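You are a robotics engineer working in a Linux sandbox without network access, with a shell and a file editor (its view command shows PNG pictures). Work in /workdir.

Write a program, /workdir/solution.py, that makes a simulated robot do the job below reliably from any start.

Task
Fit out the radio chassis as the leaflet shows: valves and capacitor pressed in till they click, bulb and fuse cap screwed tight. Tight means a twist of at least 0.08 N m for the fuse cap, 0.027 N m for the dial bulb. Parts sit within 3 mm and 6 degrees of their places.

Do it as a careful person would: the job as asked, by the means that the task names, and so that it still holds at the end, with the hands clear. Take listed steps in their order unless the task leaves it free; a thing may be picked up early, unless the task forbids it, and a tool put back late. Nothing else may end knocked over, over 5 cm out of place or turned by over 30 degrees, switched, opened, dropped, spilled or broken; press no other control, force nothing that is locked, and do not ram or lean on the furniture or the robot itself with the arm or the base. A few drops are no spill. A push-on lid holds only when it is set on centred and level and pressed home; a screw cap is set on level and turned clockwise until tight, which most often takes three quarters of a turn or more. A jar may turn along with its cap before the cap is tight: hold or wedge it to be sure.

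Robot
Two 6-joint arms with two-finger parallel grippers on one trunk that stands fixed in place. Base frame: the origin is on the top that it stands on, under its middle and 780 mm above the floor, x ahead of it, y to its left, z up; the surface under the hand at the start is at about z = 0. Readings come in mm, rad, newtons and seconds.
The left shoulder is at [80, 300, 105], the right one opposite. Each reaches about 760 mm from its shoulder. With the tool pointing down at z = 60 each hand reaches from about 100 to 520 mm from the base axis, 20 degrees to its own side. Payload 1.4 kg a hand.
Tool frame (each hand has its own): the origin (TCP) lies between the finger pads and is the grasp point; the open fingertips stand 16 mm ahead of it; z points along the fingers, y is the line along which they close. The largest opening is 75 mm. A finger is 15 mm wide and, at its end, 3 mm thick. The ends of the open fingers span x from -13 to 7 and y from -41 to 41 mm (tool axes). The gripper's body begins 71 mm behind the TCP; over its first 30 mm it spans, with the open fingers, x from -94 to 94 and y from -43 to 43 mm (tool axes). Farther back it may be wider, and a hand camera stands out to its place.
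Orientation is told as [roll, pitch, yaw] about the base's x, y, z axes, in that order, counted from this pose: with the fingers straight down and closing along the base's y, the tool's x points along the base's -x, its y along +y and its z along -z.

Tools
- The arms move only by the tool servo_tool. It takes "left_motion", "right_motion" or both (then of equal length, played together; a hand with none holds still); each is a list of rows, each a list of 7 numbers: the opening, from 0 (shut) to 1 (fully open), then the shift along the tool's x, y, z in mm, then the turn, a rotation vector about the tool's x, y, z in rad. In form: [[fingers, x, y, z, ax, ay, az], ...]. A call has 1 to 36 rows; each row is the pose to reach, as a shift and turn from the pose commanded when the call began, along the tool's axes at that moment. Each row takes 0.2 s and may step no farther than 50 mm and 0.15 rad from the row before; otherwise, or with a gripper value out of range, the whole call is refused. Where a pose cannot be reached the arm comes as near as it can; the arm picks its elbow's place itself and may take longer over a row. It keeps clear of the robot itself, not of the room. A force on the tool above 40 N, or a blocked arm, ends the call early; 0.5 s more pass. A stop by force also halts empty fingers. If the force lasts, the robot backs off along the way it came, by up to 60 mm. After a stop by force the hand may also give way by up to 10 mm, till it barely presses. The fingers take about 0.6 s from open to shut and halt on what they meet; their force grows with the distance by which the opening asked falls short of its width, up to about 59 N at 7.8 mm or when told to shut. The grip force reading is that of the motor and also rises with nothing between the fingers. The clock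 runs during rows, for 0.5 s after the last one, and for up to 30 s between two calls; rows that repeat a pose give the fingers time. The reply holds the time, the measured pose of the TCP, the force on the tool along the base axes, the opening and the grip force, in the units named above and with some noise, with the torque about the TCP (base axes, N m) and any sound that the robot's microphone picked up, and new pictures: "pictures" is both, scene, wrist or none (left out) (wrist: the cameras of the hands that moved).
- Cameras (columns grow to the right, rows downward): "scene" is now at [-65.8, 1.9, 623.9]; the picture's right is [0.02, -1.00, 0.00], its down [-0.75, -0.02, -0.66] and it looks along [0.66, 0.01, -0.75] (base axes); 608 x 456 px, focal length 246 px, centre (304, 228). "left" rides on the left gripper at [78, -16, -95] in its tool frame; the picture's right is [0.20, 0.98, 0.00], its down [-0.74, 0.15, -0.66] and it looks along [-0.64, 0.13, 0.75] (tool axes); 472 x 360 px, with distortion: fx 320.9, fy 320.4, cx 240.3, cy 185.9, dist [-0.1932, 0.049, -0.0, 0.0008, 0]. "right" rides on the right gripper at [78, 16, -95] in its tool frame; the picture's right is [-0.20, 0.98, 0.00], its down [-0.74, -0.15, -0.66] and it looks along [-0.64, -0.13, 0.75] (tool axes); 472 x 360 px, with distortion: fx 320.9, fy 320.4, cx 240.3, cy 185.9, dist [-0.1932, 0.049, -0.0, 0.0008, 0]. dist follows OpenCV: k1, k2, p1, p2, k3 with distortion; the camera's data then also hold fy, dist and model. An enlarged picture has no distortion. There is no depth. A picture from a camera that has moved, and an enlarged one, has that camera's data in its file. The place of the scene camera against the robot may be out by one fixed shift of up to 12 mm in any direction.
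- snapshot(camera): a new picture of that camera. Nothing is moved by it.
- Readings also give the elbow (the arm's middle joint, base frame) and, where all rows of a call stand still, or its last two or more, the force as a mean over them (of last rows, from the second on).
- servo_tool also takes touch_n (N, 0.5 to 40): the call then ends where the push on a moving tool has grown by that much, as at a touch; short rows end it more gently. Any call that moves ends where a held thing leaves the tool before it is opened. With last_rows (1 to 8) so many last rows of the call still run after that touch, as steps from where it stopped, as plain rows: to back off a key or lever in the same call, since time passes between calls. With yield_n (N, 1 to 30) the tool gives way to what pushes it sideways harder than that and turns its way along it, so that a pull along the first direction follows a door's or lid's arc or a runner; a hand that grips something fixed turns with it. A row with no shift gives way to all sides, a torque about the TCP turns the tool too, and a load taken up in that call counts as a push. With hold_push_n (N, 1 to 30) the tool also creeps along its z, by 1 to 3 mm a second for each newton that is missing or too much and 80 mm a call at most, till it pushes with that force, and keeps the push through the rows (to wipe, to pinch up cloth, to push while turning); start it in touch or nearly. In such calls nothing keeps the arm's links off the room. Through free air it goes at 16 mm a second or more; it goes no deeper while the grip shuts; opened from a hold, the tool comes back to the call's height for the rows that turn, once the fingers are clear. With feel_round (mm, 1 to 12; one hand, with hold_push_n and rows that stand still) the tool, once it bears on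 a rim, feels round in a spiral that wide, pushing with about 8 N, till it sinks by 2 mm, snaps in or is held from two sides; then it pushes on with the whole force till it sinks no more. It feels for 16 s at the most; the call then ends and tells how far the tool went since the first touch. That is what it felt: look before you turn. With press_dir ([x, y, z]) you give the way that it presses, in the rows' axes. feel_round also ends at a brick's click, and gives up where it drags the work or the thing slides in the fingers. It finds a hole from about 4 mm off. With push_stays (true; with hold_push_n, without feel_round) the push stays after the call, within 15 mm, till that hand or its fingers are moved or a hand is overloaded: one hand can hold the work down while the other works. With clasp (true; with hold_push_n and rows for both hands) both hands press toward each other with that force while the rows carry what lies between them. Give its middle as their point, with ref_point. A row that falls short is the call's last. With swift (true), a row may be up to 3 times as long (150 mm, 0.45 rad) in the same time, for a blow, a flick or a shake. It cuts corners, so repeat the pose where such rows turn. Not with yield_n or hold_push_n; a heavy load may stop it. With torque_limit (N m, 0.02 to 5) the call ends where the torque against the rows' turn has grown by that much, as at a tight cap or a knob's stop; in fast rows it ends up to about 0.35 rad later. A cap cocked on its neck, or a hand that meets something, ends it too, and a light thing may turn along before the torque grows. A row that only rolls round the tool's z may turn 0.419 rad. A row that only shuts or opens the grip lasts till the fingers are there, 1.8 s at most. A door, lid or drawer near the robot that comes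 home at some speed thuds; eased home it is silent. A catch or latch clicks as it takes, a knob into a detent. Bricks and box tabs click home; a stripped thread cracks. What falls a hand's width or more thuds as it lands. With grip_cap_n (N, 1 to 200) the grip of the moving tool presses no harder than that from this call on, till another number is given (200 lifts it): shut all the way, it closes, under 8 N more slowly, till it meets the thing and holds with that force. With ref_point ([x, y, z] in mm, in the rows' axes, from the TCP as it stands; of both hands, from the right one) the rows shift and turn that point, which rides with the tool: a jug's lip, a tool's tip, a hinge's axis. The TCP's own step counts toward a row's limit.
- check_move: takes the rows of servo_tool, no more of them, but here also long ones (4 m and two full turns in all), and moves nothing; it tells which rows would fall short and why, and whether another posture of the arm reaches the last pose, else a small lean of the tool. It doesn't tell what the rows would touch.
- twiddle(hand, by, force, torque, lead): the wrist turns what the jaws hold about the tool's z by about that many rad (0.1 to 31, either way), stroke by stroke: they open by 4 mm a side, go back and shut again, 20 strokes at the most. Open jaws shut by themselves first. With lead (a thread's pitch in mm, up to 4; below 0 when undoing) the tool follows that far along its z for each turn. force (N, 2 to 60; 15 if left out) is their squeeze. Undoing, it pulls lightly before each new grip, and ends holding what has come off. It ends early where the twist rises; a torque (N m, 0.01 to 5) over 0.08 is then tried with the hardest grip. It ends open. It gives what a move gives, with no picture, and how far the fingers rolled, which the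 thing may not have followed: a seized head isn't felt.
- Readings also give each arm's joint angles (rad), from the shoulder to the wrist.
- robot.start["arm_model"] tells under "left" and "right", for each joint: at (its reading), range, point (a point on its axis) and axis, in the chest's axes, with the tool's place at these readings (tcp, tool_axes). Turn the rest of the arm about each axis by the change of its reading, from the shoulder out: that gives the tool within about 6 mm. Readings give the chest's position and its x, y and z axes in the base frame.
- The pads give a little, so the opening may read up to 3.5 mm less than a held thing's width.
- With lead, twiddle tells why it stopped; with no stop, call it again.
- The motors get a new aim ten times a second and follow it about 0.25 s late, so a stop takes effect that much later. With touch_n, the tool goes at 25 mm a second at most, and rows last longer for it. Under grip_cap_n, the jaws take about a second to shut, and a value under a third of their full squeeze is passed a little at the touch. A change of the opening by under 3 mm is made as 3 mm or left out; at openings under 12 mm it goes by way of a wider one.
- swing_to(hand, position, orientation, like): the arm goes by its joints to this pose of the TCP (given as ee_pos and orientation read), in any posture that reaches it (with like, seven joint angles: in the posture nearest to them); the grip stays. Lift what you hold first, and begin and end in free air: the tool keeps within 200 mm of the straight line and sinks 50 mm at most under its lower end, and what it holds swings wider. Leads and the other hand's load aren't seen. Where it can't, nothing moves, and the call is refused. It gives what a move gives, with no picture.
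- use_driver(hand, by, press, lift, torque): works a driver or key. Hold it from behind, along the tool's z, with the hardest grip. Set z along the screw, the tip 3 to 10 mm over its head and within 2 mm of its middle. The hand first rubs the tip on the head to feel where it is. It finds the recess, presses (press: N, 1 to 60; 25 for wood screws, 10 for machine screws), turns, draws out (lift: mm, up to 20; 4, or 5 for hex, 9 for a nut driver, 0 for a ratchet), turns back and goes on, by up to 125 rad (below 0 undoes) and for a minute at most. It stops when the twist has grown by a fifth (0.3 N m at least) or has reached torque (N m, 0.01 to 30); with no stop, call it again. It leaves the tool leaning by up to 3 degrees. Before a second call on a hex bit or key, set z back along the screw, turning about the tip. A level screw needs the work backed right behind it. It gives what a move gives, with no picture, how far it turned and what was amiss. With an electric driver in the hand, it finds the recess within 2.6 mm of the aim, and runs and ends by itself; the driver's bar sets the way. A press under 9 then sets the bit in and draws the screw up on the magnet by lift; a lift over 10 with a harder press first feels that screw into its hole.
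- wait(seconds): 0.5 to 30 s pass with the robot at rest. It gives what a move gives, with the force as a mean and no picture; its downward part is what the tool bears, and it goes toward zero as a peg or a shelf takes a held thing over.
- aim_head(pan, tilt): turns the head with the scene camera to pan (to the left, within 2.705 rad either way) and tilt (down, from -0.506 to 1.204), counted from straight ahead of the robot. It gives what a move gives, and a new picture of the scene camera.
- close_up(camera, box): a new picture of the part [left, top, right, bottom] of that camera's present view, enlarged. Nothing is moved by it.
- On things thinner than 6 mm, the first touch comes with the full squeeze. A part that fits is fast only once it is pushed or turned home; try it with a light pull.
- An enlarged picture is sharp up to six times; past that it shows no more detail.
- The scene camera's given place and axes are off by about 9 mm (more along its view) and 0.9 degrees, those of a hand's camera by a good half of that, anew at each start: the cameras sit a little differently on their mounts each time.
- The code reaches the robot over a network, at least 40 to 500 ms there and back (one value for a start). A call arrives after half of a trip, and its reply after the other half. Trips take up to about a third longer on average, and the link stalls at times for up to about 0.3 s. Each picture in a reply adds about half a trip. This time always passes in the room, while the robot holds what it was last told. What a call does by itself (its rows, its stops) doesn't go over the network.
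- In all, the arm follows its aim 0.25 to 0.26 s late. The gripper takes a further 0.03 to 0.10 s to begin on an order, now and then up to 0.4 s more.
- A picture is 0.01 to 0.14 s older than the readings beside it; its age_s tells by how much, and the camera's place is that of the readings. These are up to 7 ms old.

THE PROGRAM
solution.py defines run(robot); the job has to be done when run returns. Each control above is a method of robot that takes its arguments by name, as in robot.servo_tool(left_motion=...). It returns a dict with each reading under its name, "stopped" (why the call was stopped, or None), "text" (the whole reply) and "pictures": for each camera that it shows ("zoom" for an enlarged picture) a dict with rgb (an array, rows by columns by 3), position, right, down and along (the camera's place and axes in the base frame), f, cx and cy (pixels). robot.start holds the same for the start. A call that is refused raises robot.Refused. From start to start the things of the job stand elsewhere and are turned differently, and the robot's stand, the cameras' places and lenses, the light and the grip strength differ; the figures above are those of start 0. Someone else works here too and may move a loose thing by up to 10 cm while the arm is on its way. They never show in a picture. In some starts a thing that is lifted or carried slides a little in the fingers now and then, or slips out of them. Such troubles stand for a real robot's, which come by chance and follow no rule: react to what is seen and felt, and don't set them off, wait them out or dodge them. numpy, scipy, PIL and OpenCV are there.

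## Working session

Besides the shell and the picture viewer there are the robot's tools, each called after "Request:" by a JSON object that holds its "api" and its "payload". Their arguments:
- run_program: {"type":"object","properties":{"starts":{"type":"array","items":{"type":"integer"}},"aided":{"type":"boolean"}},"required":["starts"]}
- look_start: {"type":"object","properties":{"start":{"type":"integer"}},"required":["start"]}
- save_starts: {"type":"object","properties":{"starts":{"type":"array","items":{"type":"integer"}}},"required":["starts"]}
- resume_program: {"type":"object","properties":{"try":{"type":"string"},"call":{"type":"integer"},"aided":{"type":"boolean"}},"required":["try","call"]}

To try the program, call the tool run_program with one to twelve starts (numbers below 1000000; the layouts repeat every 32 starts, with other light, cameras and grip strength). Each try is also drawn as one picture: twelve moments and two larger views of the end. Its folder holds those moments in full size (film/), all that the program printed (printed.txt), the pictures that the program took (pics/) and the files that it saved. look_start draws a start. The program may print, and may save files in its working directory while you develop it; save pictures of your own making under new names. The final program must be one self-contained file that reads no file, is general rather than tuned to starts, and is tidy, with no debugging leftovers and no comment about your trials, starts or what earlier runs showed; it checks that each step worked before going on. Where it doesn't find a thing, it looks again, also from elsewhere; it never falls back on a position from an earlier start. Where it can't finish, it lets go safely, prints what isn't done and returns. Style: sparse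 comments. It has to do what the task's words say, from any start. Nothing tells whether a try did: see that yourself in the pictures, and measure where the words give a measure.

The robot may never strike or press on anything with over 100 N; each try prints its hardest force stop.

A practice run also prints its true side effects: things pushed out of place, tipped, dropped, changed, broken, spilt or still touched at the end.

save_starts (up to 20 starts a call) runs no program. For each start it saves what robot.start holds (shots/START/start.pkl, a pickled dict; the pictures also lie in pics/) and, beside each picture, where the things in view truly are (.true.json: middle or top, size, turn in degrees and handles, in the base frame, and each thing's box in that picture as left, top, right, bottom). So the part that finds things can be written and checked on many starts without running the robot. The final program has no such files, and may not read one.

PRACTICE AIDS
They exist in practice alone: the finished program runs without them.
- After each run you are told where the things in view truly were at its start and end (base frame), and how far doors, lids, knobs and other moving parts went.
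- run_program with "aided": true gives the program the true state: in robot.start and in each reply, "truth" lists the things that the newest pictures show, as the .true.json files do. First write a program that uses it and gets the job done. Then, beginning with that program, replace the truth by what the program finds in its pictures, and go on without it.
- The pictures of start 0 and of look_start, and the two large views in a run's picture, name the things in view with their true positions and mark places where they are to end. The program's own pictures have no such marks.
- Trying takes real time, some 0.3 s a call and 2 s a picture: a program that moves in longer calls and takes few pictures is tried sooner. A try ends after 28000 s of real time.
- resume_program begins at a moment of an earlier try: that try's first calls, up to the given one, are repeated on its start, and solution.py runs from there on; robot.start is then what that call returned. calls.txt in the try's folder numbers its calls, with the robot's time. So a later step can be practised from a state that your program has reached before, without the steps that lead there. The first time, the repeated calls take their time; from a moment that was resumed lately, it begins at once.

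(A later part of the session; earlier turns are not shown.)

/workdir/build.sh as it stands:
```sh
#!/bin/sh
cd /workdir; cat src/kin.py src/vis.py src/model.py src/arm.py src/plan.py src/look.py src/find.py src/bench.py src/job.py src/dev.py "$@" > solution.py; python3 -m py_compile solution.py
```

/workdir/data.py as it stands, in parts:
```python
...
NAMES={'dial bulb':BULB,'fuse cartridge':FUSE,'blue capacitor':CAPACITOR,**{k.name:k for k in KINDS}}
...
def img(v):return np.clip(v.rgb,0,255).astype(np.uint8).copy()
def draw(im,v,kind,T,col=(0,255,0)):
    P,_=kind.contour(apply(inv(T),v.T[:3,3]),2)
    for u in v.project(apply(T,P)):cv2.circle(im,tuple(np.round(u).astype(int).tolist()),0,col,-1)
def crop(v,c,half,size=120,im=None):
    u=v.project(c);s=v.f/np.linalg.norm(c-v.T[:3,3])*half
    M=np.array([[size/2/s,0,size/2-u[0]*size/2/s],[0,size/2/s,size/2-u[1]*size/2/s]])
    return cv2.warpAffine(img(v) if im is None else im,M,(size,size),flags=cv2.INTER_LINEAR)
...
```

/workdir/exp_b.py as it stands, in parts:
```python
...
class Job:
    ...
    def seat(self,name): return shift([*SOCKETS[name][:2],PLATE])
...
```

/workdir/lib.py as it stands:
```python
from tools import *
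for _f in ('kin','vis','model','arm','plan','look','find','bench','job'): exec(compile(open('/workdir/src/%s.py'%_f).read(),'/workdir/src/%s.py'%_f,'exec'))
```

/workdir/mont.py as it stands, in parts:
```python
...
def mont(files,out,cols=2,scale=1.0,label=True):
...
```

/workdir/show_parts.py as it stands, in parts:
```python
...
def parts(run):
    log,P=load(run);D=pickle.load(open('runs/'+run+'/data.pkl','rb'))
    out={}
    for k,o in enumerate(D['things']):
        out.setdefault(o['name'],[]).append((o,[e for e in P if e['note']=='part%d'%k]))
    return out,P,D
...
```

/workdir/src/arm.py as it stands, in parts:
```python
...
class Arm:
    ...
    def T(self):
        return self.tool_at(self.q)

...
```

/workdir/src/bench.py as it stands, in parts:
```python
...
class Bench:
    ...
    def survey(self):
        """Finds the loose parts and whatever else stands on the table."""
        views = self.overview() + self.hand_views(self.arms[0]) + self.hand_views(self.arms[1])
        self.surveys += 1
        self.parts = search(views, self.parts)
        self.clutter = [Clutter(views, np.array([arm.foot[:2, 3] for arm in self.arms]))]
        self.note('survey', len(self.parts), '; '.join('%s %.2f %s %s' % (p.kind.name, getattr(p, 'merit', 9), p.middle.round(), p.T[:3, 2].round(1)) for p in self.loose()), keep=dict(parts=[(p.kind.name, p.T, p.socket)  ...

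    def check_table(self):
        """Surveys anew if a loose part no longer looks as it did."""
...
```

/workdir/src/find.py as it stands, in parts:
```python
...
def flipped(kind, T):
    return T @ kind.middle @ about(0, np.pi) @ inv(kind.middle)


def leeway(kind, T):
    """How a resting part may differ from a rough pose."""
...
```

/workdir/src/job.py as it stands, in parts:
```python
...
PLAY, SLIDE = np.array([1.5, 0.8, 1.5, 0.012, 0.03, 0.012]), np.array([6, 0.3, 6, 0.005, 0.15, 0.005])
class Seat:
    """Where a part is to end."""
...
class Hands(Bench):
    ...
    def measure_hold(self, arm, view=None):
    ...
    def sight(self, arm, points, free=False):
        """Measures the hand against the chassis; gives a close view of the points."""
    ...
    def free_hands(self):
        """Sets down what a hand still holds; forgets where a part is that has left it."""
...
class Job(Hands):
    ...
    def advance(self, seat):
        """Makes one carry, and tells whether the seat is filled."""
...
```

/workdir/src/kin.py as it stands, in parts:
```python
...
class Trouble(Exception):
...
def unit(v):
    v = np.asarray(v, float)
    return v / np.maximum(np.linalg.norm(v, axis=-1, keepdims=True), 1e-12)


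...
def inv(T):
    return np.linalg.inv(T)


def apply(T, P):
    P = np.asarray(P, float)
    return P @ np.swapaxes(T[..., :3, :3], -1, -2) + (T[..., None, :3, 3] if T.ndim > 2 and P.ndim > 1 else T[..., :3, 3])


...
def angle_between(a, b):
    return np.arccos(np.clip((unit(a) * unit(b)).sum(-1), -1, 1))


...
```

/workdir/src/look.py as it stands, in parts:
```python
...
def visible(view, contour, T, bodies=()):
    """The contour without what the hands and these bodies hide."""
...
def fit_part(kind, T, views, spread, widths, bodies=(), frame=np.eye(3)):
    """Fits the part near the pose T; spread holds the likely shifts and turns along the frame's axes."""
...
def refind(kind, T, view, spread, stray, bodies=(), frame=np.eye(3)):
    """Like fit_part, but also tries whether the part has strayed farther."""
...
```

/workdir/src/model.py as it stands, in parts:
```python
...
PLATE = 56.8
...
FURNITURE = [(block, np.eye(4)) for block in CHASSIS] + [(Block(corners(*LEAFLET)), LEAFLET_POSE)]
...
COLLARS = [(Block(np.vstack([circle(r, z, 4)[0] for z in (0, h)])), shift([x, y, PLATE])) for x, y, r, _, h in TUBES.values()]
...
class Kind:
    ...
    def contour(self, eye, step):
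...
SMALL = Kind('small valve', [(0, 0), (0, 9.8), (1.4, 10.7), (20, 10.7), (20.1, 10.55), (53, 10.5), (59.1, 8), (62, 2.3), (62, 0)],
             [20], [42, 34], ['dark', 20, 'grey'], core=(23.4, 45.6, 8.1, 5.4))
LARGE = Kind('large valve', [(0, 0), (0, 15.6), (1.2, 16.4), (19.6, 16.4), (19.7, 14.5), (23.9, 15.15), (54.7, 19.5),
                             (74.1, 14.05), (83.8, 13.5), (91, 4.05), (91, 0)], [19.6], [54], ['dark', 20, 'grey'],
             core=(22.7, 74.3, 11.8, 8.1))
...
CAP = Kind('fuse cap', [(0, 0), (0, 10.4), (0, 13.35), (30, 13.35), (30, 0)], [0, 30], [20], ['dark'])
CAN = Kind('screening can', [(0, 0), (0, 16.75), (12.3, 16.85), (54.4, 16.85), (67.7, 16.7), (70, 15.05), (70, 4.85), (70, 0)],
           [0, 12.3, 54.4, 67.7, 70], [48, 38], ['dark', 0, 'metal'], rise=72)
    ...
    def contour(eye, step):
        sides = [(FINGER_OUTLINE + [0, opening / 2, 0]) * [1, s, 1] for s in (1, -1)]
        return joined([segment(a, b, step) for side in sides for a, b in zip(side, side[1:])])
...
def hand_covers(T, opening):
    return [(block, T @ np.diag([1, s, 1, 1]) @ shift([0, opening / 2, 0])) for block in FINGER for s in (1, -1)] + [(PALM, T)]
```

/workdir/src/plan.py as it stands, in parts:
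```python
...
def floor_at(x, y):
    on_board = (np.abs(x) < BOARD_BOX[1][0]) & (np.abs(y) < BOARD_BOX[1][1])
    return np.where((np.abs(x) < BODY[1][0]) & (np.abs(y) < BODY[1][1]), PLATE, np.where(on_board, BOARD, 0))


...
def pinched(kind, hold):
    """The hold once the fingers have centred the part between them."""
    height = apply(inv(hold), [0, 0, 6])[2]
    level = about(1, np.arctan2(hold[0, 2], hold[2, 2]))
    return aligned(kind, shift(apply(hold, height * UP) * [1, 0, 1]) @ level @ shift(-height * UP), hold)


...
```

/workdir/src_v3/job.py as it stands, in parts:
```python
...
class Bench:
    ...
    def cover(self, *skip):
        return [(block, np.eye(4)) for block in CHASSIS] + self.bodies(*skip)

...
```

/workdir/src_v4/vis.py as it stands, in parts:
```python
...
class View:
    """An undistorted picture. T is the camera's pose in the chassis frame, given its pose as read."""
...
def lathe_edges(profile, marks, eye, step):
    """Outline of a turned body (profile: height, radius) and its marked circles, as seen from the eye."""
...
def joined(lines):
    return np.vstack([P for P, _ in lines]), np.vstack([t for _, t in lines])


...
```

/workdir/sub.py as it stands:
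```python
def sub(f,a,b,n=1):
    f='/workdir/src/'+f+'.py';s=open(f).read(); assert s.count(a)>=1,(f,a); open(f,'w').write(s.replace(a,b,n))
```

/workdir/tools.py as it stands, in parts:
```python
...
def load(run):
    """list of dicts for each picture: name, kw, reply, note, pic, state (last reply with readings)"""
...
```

View /workdir/tmp/m2.png

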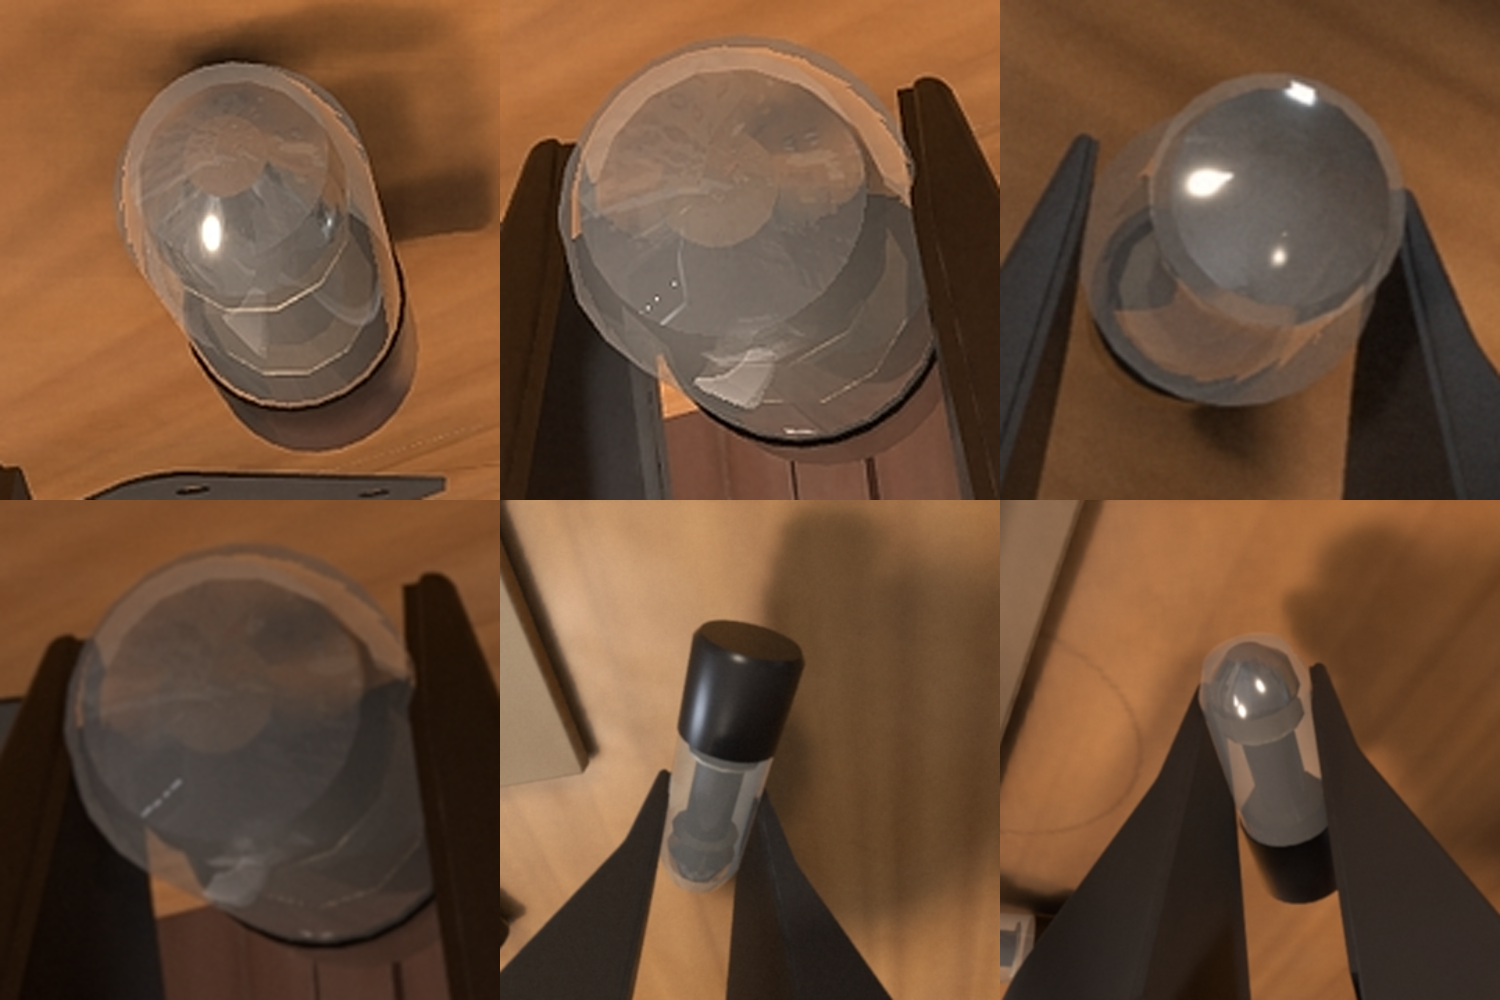

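```bash
cd /workdir && cp -r src src_v5 && cat > recs.py <<'E'
from data import *
def records(runs,tags=('confirm','hold','EXAMINE'),kinds=None):
    out=[]
    for r in runs:
        if not os.path.exists('runs/%s/extra.pkl'%r): continue
        log,pics=load(r);by={e['i']:e for e in pics}
        for n,tag,k in pickle.load(open('runs/%s/extra.pkl'%r,'rb')):
            if tag in tags and isinstance(k,dict) and 'kind' in k and n in by and (not kinds or NAMES[k['kind']] in kinds):
                e=by[n];v=View(pic(e));v.T=k['view'];hand=e['kw']['camera']
                v.covers=hand_covers(k['tool'],e['state'][hand+'_opening']);kind=NAMES[k['kind']]
                others=[(NAMES[a].block,T) for a,T in k.get('parts',[])]
                d=[np.linalg.norm((T-k['T'])[:3,3]) if NAMES[a] is kind else 1e9 for a,T in k.get('parts',[])]
                if d: others.pop(int(np.argmin(d)))
                out.append(dict(run=r,n=n,tag=tag,view=v,kind=kind,T=k['T'],tool=k['tool'],hand=hand,bodies=FURNITURE+others+(COLLARS if kind not in(CAP,CAN) else []),truth=e['reply'].get('truth'),log=log))
    return out
E
python3 - <<'E'
from sub import sub
sub('model','''            low, high, disc, stem = core
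            self.core = [(low, 0), (low, disc), (low + 0.6, disc), (low + 0.6, stem),
                         (high - 0.6, stem), (high - 0.6, disc), (high, disc), (high, 0)]
''','''            low, high, disc, stem, *dome = core
            self.core = [(low, 0), (low, disc), (low + 0.6, disc), (low + 0.6, stem),
                         (high - 0.6, stem), (high - 0.6, disc), (high, disc), (high, 0), (dome[0][0], 0), *dome, (dome[-1][0], 0)]
''')
sub('model','''        lines = lathe_edges(self.outline, self.marks, eye, step)
        if self.core:
            lines += lathe_edges(self.core, [self.core[2][0], self.core[5][0]], eye, step)
        return joined(lines)
''','''        lines = lathe_edges(self.outline, self.marks, eye, step)
        if not self.core:
            return joined(lines)
        P, tangent = joined(lines + lathe_edges(self.core, [self.core[k][0] for k in (2, 5, 9)], eye, step))
        heights = np.linspace(self.core[3][0], self.core[4][0], 8)
        z, r = np.vstack([self.core, self.outline[2:4], np.c_[heights, np.full(8, self.core[3][1])]]).T
        share = (z - P[:, 2:]) / (eye[2] - P[:, 2:] + 1e-9)
        passing = np.hypot(*(P[:, k:k + 1] + share * (eye[k] - P[:, k:k + 1]) for k in (0, 1)))
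        seen = ~((share > 0) & (share < 1) & (passing < r - 0.3)).any(1)
        return P[seen], tangent[seen]
''')
sub('model','core=(23.4, 45.6, 8.1, 5.4))','core=(23.4, 45.6, 8.1, 5.4, (53, 9.2), (58, 7.2), (60.5, 2.3)))')
sub('model','core=(22.7, 74.3, 11.8, 8.1))','core=(22.7, 74.3, 11.8, 8.1, (78, 12.4), (83, 12.2), (89.5, 4)))')
E
cat > cal_dome.py <<'E'
from recs import *
from scipy.optimize import minimize
runs=sorted(os.path.basename(r) for r in glob.glob('runs/01[1-9]*'))
R=records(runs,kinds=[SMALL,LARGE])
ims=[]
for r in R:
    k=r['kind'];v=r['view']
    f=refind(k,r['T'],v,PLAY,SLIDE,r['bodies'],r['tool'][:3,:3]) if r['tag']=='hold' else refind(k,r['T'],v,np.array([3,3,2,.03,.03,.1]),np.array([4,4,2,.03,.03,.1]),r['bodies'])
    eye=apply(inv(f.T),v.T[:3,3])-[0,0,k.length/2]
    print(r['run'],r['n'],r['tag'],k.name,'%.2f'%f.score,f.count,'rise %.0f'%np.degrees(np.arcsin(unit(eye)[2])),((f.T-r['T'])@k.middle)[:3,3],'%.1f'%np.degrees(angle_between(f.T[:3,2],r['T'][:3,2])))
    im=img(v);draw(im,v,k,f.T);ims.append(crop(v,(f.T@k.middle)[:3,3],k.length*.55,300,im))
mont(ims,'tmp/m3.png',6)
E
./py cal_dome.py
```

```text
015_start32 223 confirm large valve 0.65 495 rise 46 [-0.01 -0.01  0.16] 0.2
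015_start32 228 hold large valve 0.68 472 rise 36 [-0.05  0.01  0.1 ] 0.1
015_start32 230 hold large valve 0.66 472 rise 36 [-0.24  0.12  0.35] 0.2
015_start32 232 hold large valve 0.66 471 rise 36 [-0.31  0.15  0.43] 0.1
015_start32 235 hold large valve 0.65 475 rise 35 [-0.27  0.15  0.61] 0.4
015_start32 241 hold large valve 0.64 432 rise 36 [-0.16  0.09  0.28] 0.2
015_start32 244 hold large valve 0.63 434 rise 35 [-0.32  0.17  0.43] 0.2
015_start32 251 EXAMINE large valve 0.64 453 rise 44 [-0.01 -0.01 -0.12] 0.3
015_start35 86 confirm small valve 0.67 295 rise -38 [ 0.02  0.01 -0.12] 0.4
015_start35 91 hold small valve 0.68 243 rise -46 [0.04 0.01 0.02] 0.1
015_start35 93 hold small valve 0.68 243 rise -46 [ 0.01 -0.   -0.04] 0.1
015_start35 102 confirm small valve 0.74 257 rise 70 [-0.47 -0.    2.18] 6.1
015_start35 146 confirm small valve 0.74 258 rise 71 [-0.32  0.09  0.55] 2.1
015_start35 151 hold small valve 0.61 138 rise 78 [-0.24  0.56  0.1 ] 0.9
015_start35 155 hold small valve 0.62 139 rise 78 [-0.04  0.01 -0.65] 1.0
015_start35 158 hold small valve 0.61 140 rise 78 [-0.05 -0.03 -0.71] 0.8
015_start36 89 confirm large valve 0.51 69 rise 57 [0.   1.86 0.97] 3.7
015_start36 91 confirm large valve 0.32 438 rise -16 [-1.02  0.17  0.95] 3.5
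015_start36 133 confirm large valve 0.62 47 rise 61 [-1.75  0.83 -1.07] 1.0
015_start36 138 hold large valve 0.49 243 rise 76 [ 2.9   0.43 -0.32] 1.8
015_start36 142 hold large valve 0.52 347 rise 76 [0.03 0.01 0.03] 0.1
015_start36 145 hold large valve 0.52 347 rise 76 [-0.02 -0.   -0.22] 0.2
015_start38 91 confirm small valve 0.57 314 rise -20 [-0.05 -0.06 -0.17] 0.4
015_start38 96 hold small valve 0.64 275 rise -32 [-0.02 -0.04 -0.04] 0.4
015_start38 99 hold small valve 0.63 274 rise -31 [-0.02  0.    0.05] 0.0
015_start38 108 confirm small valve 0.02 257 rise 70 [-0.9   0.25  0.79] 0.2
015_start38 153 confirm small valve 0.64 326 rise 31 [ 0.02 -0.03  0.08] 0.3
015_start38 158 hold small valve 0.55 232 rise 41 [-0.06  0.08  0.01] 0.3
015_start38 160 hold small valve 0.54 231 rise 41 [-0.12  0.19 -0.18] 0.4
015_start38 167 confirm small valve 0.58 253 rise 72 [-0.06 -0.7   1.86] 3.1
015_start38 210 confirm small valve 0.67 259 rise 70 [-0.08  0.06  0.04] 0.1
015_start38 215 hold small valve 0.51 126 rise 78 [-0.23  0.22  0.09] 0.3
015_start38 219 hold small valve 0.58 128 rise 77 [-0.1   0.02 -0.49] 0.1
015_start38 222 hold small valve 0.58 128 rise 77 [-0.09  0.01 -0.47] 0.1
```

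```bash
cd /workdir && cat > cal_dome2.py <<'E'
from recs import *
runs=sorted(os.path.basename(r) for r in glob.glob('runs/01[1-9]*'))
R=[r for r in records(runs,kinds=[SMALL,LARGE]) if (r['run'][-2:],r['n']) not in [('36',89),('36',91),('36',133),('38',108),('32',232),('32',235),('32',244),('35',158),('38',222),('35',93),('38',99)]]
def refit(r,far=False):
    k=r['kind'];a=(PLAY,r['bodies'],r['tool'][:3,:3]) if r['tag']=='hold' else (np.array([3,3,2,.03,.03,.1]),r['bodies'],np.eye(3))
    return refind(k,r['T'],r['view'],a[0],a[0]*2,*a[1:]) if far else fit_part(k,r['T'],[r['view']],a[0],[.8,.5],*a[1:])
def setp(k,p):
    low,high,disc,stem=p[:4];dome=[tuple(p[4:6]),tuple(p[6:8]),tuple(p[8:10])]
    k.core=[(low,0),(low,disc),(low+.6,disc),(low+.6,stem),(high-.6,stem),(high-.6,disc),(high,disc),(high,0),(dome[0][0],0),*dome,(dome[-1][0],0)]
for k,p in [(SMALL,[23.4,45.6,8.1,5.4,53,9.2,58,7.2,60.5,2.3]),(LARGE,[22.7,74.3,11.8,8.1,78,12.4,83,12.2,89.5,4])]:
    S=[r for r in R if r['kind'] is k];p=np.array(p,float)
    for r in S:r['T']=refit(r,True).T
    def val(p):
        setp(k,p);return np.mean([refit(r).score for r in S])
    best=val(p);print(k.name,best)
    for d in (1.5,.8,.4):
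        for i in range(10):
            for s in (1,-1):
                while True:
                    q=p.copy();q[i]+=s*d*(.4 if i in(2,3,5,7,9) else 1);v=val(q)
                    if v>best+.001 and q[4]<q[6]<q[8] and q[1]<q[4]-.5:p,best=q,v
                    else:break
        setp(k,p)
        for r in S:r['T']=refit(r).T
        best=val(p);print(p,best)
ims=[]
for r in R:
    k=r['kind'];v=r['view'];im=img(v);draw(im,v,k,r['T']);ims.append(crop(v,(r['T']@k.middle)[:3,3],k.length*.55,300,im))
mont(ims,'tmp/m3.png',6)
E
time ./py cal_dome2.py
```

```text
small valve 0.6244621933948111
[23.4 45.6  8.1  5.4 56.   9.2 59.5  7.8 60.5  2.3] 0.652507204633872
[23.4 45.6  8.1  5.4 56.   9.2 59.5  7.8 60.5  2.3] 0.6535447823151158
[23.4 45.6  8.1  5.4 56.   9.2 59.5  7.8 60.5  2.3] 0.6529354482205207
large valve 0.6009401158578522
[22.7 74.3 12.4  8.1 79.5 12.4 83.  12.2 89.5  4. ] 0.6350030328739718
[23.5  74.3  12.4   8.1  79.5  12.72 83.   12.2  89.5   4.  ] 0.6416216641957523
[23.1  74.3  12.4   8.1  79.5  12.72 83.   12.2  89.5   4.  ] 0.6436239351385507
real	1m37.712s
user	1m23.700s
sys	0m0.339s
```

View /workdir/tmp/m3.png

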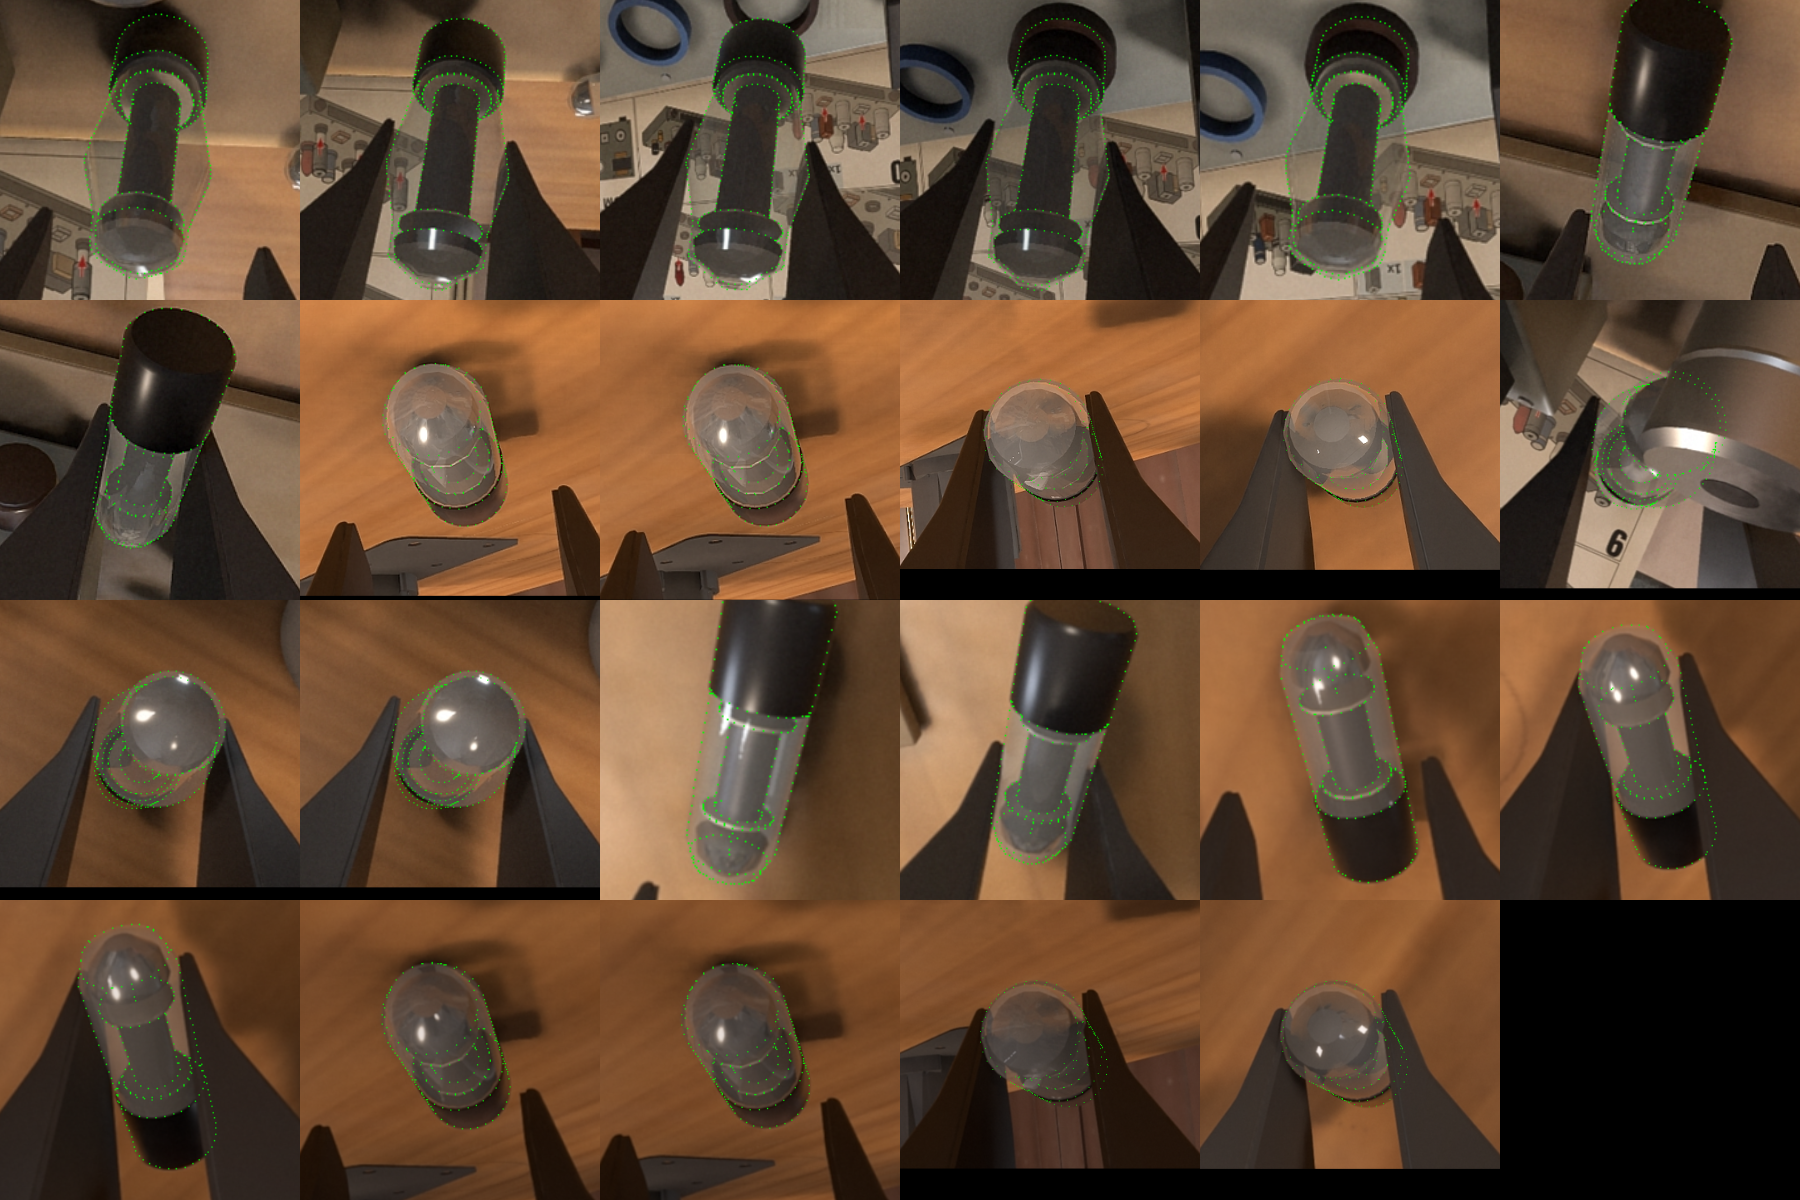

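```bash
cd /workdir && sed -n '1,7p' cal_dome2.py > cal_dome3.py && cat >> cal_dome3.py <<'E'
def setp(k,c):
    low,high,disc,stem,*dome=c
    k.core=[(low,0),(low,disc),(low+.6,disc),(low+.6,stem),(high-.6,stem),(high-.6,disc),(high,disc),(high,0),(dome[0][0],0),*dome,(dome[-1][0],0)]
k=SMALL;S=[r for r in R if r['kind'] is k]
for r in S:r['T']=refit(r,True).T
for d in [[(56,9.2),(59.5,7.8),(60.5,2.3)]]+[[(z,r),(z2,r),(59,7.3),(61,2.3)] for z in(49,50,51,52) for r in (8.8,9.3) for z2 in (54,)]+[[(z,r),(59,7.3),(61,2.3)] for z in(50,52,54) for r in (9.0,9.4)]:
    setp(k,[23.4,45.6,8.1,5.4,*d]);f=[refit(r) for r in S];print(d,'%.3f'%np.mean([x.score for x in f]),'%.1f'%np.mean([x.evidence for x in f]),'%.2f'%min(x.score for x in f))
r=[r for r in S if r['n']==153][0];r2=[r for r in S if r['n']==91 and r['run'].endswith('38')][0]
mont([crop(q['view'],apply(q['T'],[0,0,50]),16,600) for q in(r,r2)],'tmp/m3.png',2)
E
./py cal_dome3.py
```

```text
  File "/workdir/cal_dome3.py", line 8
    def setp(k,c):
    ^^^
IndentationError: expected an indented block after function definition on line 7
```

```bash
cd /workdir && sed -i '7d' cal_dome3.py && ./py cal_dome3.py
```

```text
[(56, 9.2), (59.5, 7.8), (60.5, 2.3)] 0.651 36.8 0.55
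[(49, 8.8), (54, 8.8), (59, 7.3), (61, 2.3)] 0.631 32.4 0.55
[(49, 9.3), (54, 9.3), (59, 7.3), (61, 2.3)] 0.632 32.0 0.54
[(50, 8.8), (54, 8.8), (59, 7.3), (61, 2.3)] 0.633 32.8 0.55
[(50, 9.3), (54, 9.3), (59, 7.3), (61, 2.3)] 0.635 32.8 0.53
[(51, 8.8), (54, 8.8), (59, 7.3), (61, 2.3)] 0.637 34.0 0.55
[(51, 9.3), (54, 9.3), (59, 7.3), (61, 2.3)] 0.630 31.8 0.52
[(52, 8.8), (54, 8.8), (59, 7.3), (61, 2.3)] 0.634 33.3 0.54
[(52, 9.3), (54, 9.3), (59, 7.3), (61, 2.3)] 0.632 32.5 0.51
[(50, 9.0), (59, 7.3), (61, 2.3)] 0.633 33.1 0.54
[(50, 9.4), (59, 7.3), (61, 2.3)] 0.624 31.1 0.53
[(52, 9.0), (59, 7.3), (61, 2.3)] 0.632 33.0 0.54
[(52, 9.4), (59, 7.3), (61, 2.3)] 0.621 30.5 0.52
[(54, 9.0), (59, 7.3), (61, 2.3)] 0.621 30.2 0.52
[(54, 9.4), (59, 7.3), (61, 2.3)] 0.637 33.1 0.53
```

```bash
cd /workdir && python3 - <<'E'
from sub import sub
sub('model','''            low, high, disc, stem, *dome = core
            self.core = [(low, 0), (low, disc), (low + 0.6, disc), (low + 0.6, stem),
                         (high - 0.6, stem), (high - 0.6, disc), (high, disc), (high, 0), (dome[0][0], 0), *dome, (dome[-1][0], 0)]
''','''            low, high, disc, stem, dome = core
            self.core = [(low, 0), (low, disc), (low + 0.6, disc), (low + 0.6, stem),
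                         (high - 0.6, stem), (high - 0.6, disc), (high, disc), (high, 0)]
            self.opaque = np.array(self.core + outline[2:4] + [(z, stem) for z in np.linspace(low, high, 8)] + [dome]).T
''')
sub('model','''[self.core[k][0] for k in (2, 5, 9)], eye, step))
        heights = np.linspace(self.core[3][0], self.core[4][0], 8)
        z, r = np.vstack([self.core, self.outline[2:4], np.c_[heights, np.full(8, self.core[3][1])]]).T
''','''[self.core[2][0], self.core[5][0]], eye, step))
        z, r = self.opaque
''')
sub('model','core=(23.4, 45.6, 8.1, 5.4, (53, 9.2), (58, 7.2), (60.5, 2.3)))','core=(23.4, 45.6, 8.1, 5.4, (53.5, 9.6)))')
sub('model','core=(22.7, 74.3, 11.8, 8.1, (78, 12.4), (83, 12.2), (89.5, 4)))','core=(23.1, 74.3, 12.4, 8.1, (80, 12.9)))')
E
./py cal_dome.py | awk '{print $1,$2,$3,$4,$6,$7,$9,$NF}'
```

```text
015_start32 223 confirm large 0.69 436 45 0.7
015_start32 228 hold large 0.73 416 35 0.6
015_start32 230 hold large 0.71 416 35 0.6
015_start32 232 hold large 0.71 415 35 0.8
015_start32 235 hold large 0.71 417 35 0.6
015_start32 241 hold large 0.69 375 35 0.8
015_start32 244 hold large 0.68 375 35 0.9
015_start32 251 EXAMINE large 0.68 395 44 0.5
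015_start35 86 confirm small 0.74 245 -38 0.1
015_start35 91 hold small 0.74 209 -46 0.1
015_start35 93 hold small 0.75 209 -46 0.1
015_start35 102 confirm small 0.80 219 70 6.1
015_start35 146 confirm small 0.80 220 71 2.2
015_start35 151 hold small 0.68 93 79 0.9
015_start35 155 hold small 0.67 94 78 0.9
015_start35 158 hold small 0.69 94 78 0.8
015_start36 89 confirm large 0.69 40 60 4.6
015_start36 91 confirm large 0.36 365 -17 2.1
015_start36 133 confirm large 0.61 38 61 0.8
015_start36 138 hold large 0.42 213 76 0.4
015_start36 142 hold large 0.55 291 76 0.3
015_start36 145 hold large 0.55 291 76 0.4
015_start38 91 confirm small 0.64 247 -19 0.3
015_start38 96 hold small 0.74 223 -31 0.0
015_start38 99 hold small 0.74 223 -31 0.0
015_start38 108 confirm small 0.02 220 69 0.2
015_start38 153 confirm small 0.73 273 31 0.3
015_start38 158 hold small 0.61 180 41 0.3
015_start38 160 hold small 0.61 180 41 0.3
015_start38 167 confirm small 0.73 220 70 5.9
015_start38 210 confirm small 0.73 220 70 0.1
015_start38 215 hold small 0.59 84 77 0.2
015_start38 219 hold small 0.65 84 77 0.1
015_start38 222 hold small 0.65 84 77 0.1
```

```bash
cd /workdir && cat t_find.py | head -50; cat sub.py; free -m
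```

```text
from data import *
import time
ALL=KINDS+[SMALL,CAN]*2
for run in sys.argv[1:]:
    ov,hi,hand,truth,gt=ready(run);views=ov+hand;t=time.time()
    parts=search(views,[]);t1=time.time();out=[]
    for p in parts:
        k=p.kind;d,c,tilt=min((np.linalg.norm(c-p.middle),tuple(c),tilt) for kk,c,tilt,_ in truth if kk is k);w='%s %.2f'%(k.name[:3]+k.name[-1],p.merit)
        if d>2.5:w+=' OFF %.0f'%d
        e=np.degrees(np.arccos(p.T[2,2]))-tilt
        if abs(e)>4:w+=' TILT %.0f'%e
        if gt:
            G=min([G for kk,G in gt if kk is k],key=lambda G:np.linalg.norm((G@k.middle)[:3,3]-p.middle));a=np.degrees(angle_between(G[:3,2],p.T[:3,2]))
            if a>6:w+=' AXIS %.0f'%a
        out.append(w)
    extra=pickle.load(open('runs/%s/extra.pkl'%run,'rb'));stand=extra[0][2]['stand']
    C=Clutter(views,apply(stand,[[60,300,0],[60,-300,0]])[:,:2])
    print(run,len(parts),'%.0f+%.0fs'%(t1-t,time.time()-t1),'; '.join(out),flush=True)
    pickle.dump(([(p.kind.name,p.T) for p in parts],C.field,C.heights),open('runs/%s/found.pkl'%run,'wb'))
    im=cv2.applyColorMap(np.clip(C.heights*2,0,255).astype(np.uint8),cv2.COLORMAP_JET)[...,::-1].copy();im[C.heights==0]=255;im=cv2.resize(im,None,fx=2.5,fy=2.5,interpolation=0)
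    px=lambda P:np.round(((P[:,:2]-C.LO[:2])/5+.5)*2.5).astype(np.int32)[:,::-1].copy()
    for b,T in [(p.kind.block,p.T) for p in parts]+FURNITURE+[(Block(corners(*BOARD_BOX)),np.eye(4))]:cv2.polylines(im,[cv2.convexHull(px(apply(T,b.points)))],True,(0,0,0))
    Image.fromarray(im[::-1,::-1]).save('tmp/cl_%s.png'%run[-2:])
def sub(f,a,b,n=1):
    f='/workdir/src/'+f+'.py';s=open(f).read(); assert s.count(a)>=1,(f,a); open(f,'w').write(s.replace(a,b,n))
               total        used        free      shared  buff/cache   available
Mem:            3984         361        3460          13         392        3623
Swap:              0           0           0
```

```bash
cd /workdir && python3 - <<'E'
from sub import sub
sub('model','self.usual = 0.65 if core','self.usual = 0.69 if core')
E
(./py t_find.py 010_start32 010_start33 010_start34 010_start35 > tmp/f1.txt &  ./py t_find.py 010_start36 010_start37 010_start38 010_start39 > tmp/f2.txt; wait); cat tmp/f1.txt tmp/f2.txt
```

```text
010_start32 14 111+5s rede 0.10; copl 0.12; capr 0.10; fuse 0.09; lare 0.01; fusp 0.05; scrn 0.01; bulb 0.07 TILT -5; sill 0.02; scrn -0.01; smae 0.02; scrn -0.05; smae -0.06 OFF 4 AXIS 8; smae -0.03 OFF 3 AXIS 7
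010_start33 14 136+5s capr 0.10; rede 0.07; copl 0.07; sill 0.07; lare 0.01; smae 0.06; fusp 0.06; bulb 0.06; fuse 0.05; scrn -0.00; scrn -0.00; scrn -0.01; smae -0.01 AXIS 6; smae -0.01
010_start34 14 114+4s capr 0.05; bulb 0.08; sill 0.05; lare -0.01; rede 0.01; scrn 0.01; smae 0.03; scrn -0.00; copl 0.01 OFF 3; smae 0.01; fusp 0.01; smae -0.01; fuse 0.00; scrn -0.07
010_start35 14 115+5s capr 0.13; rede 0.06; lare 0.03; fuse 0.10; copl 0.06; sill 0.06; fusp 0.07; scrn 0.02; bulb 0.07; smae 0.04; scrn 0.01; scrn 0.00; smae -0.00; smae -0.02 TILT 5 AXIS 7
010_start36 14 128+5s rede 0.09; capr 0.07; sill 0.08; bulb 0.06; copl 0.04; smae 0.04; lare -0.02; fusp 0.02; smae 0.01; scrn -0.02; scrn -0.02; scrn -0.03; fuse 0.00; smae -0.03
010_start37 14 117+5s capr 0.11; copl 0.07; rede 0.04; sill 0.03; bulb 0.06; smae 0.02; lare -0.04; scrn -0.01; scrn -0.02; fuse 0.02 AXIS 179; fusp -0.01; scrn -0.05; smae -0.05; smae -0.05
010_start38 14 120+5s bulb 0.08; sill 0.04 AXIS 176; lare -0.03; copl 0.02; fuse 0.03; capr -0.01; scrn -0.03; scrn -0.04; smae -0.01; scrn -0.04; rede 0.02; smae -0.01; fusp -0.00; smae -0.07 AXIS 6
010_start39 13 119+5s capr 0.11; bulb 0.08; copl 0.05; fuse 0.05; fusp 0.04; rede -0.00; sill 0.01; lare -0.05; smae -0.01; scrn -0.03; scrn -0.04; scrn -0.05; smae -0.11
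```

```bash
cd /workdir && python3 - <<'E'
from sub import sub
sub('model','self.usual = 0.69 if core','self.usual = 0.67 if core')
sub('job','''        spread = leeway(kind, before) + [0, 0, 2.5 if floor_at(*before[:2, 3]) == PLATE else 0.7, 0.005, 0.005, 0]
        fit = refind(kind, before, view, spread, spread * [2, 2, 1, 1, 1, 1], cover)
        other = fit_part(kind, flipped(kind, fit.T), [view], spread / 2, [1.5, 1, 0.5], cover)
''','''        if share_seen(kind, before, view, cover) < 0.4:
            self.note('hidden', kind.name)
            return True
        spread = leeway(kind, before) + [0, 0, 2.5 if floor_at(*before[:2, 3]) == PLATE else 0.7, 0.005, 0.005, 0]
        fit = refind(kind, before, view, spread, spread * [2, 2, 1, 1, 1, 1], cover)
        other = refind(kind, flipped(kind, fit.T), view, spread, spread * [2, 2, 1, 1, 1, 1], cover)
''')
sub('job','other.evidence > fit.evidence + 3.5:','other.evidence > fit.evidence + (3.5 if kind.square else 0.04 * fit.count):')
sub('job','''        if fit.score < 0.5:
            self.parts.remove(part)''','''        if fit.score < 0.45:
            self.parts.remove(part)''')
sub('job','''    def measure_hold(self, arm, view=None):
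''','''    def measure_hold(self, arm, view=None):
        """Measures how the load sits in the fingers, and tells whether it could be made out."""
''')
sub('job','''        fit = refind(kind, tool @ pinched(kind, arm.hold), view, PLAY, SLIDE, self.cover(part), tool[:3, :3])
        self.note('hold', fit.score, fit.count, 'slid', (inv(tool) @ fit.T - arm.hold)[:3, 3], np.degrees(angle_between(fit.T[:3, 2], (tool @ arm.hold)[:3, 2])), arm=arm, draw=(view, kind, fit.T))
        if fit.score < 0.45:
            raise Trouble('the %s cannot be made out in the fingers' % kind.name)
        arm.hold = inv(tool) @ fit.T
''','''        for stray, least in ((SLIDE, 0.52), (2.5 * SLIDE, 0.42)):
            fit = refind(kind, tool @ pinched(kind, arm.hold), view, PLAY, stray, self.cover(part), tool[:3, :3])
            self.note('hold', fit.score, fit.count, 'slid', (inv(tool) @ fit.T - arm.hold)[:3, 3], np.degrees(angle_between(fit.T[:3, 2], (tool @ arm.hold)[:3, 2])), arm=arm, draw=(view, kind, fit.T))
            if fit.score > least:
                arm.hold = inv(tool) @ fit.T
                return True
        return False
''')
sub('job','''        self.measure_hold(arm, self.sight(arm, points, free))
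''','''        if not self.measure_hold(arm, self.sight(arm, points, free)):
            raise Trouble('the %s cannot be made out in the fingers' % seat.kind.name)
''')
sub('job','''        seat, troubles = Seat(kind, name), 0
        self.check_table()
        for _ in range(24):
            try:
                if self.advance(seat):
                    return
            except (Trouble, self.robot.Refused) as trouble:
                self.note('TROUBLE', trouble)
                troubles += 1
                if troubles > 5:
                    raise
                self.free_hands()
                self.survey()
''','''        seat, troubles, prepare = Seat(kind, name), 0, [self.check_table]
        for _ in range(30):
            try:
                while prepare:
                    prepare.pop(0)()
                if self.advance(seat):
                    return
            except (Trouble, self.robot.Refused) as trouble:
                self.note('TROUBLE', trouble)
                troubles, prepare = troubles + 1, [self.free_hands, self.survey]
                if troubles > 7:
                    raise
''')
sub('look','''def seek_chassis(view):''','''def share_seen(kind, T, view, bodies):
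    eye = apply(inv(T), view.T[:3, 3])
    return len(visible(view, kind.contour, T, bodies)(eye, 2.0)[0]) / len(kind.contour(eye, 2.0)[0])


def seek_chassis(view):''')
E
sed -i 's/prepare = Seat/chores = Seat/; s/while prepare:/while chores:/; s/prepare.pop(0)()/chores.pop(0)()/; s/troubles, prepare = troubles/troubles, chores = troubles/' src/job.py
grep -n "chores" src/job.py; ./build.sh; echo "35:6,9,13 36:3,7,10 38:8,11,13,12 37:7,10,12 39:8,11,0 40:6,9,13" > tmp/steps; echo 170 > tmp/calls
```

```text
169:        seat, troubles, chores = Seat(kind, name), 0, [self.check_table]
172:                while chores:
173:                    chores.pop(0)()
178:                troubles, chores = troubles + 1, [self.free_hands, self.survey]
```

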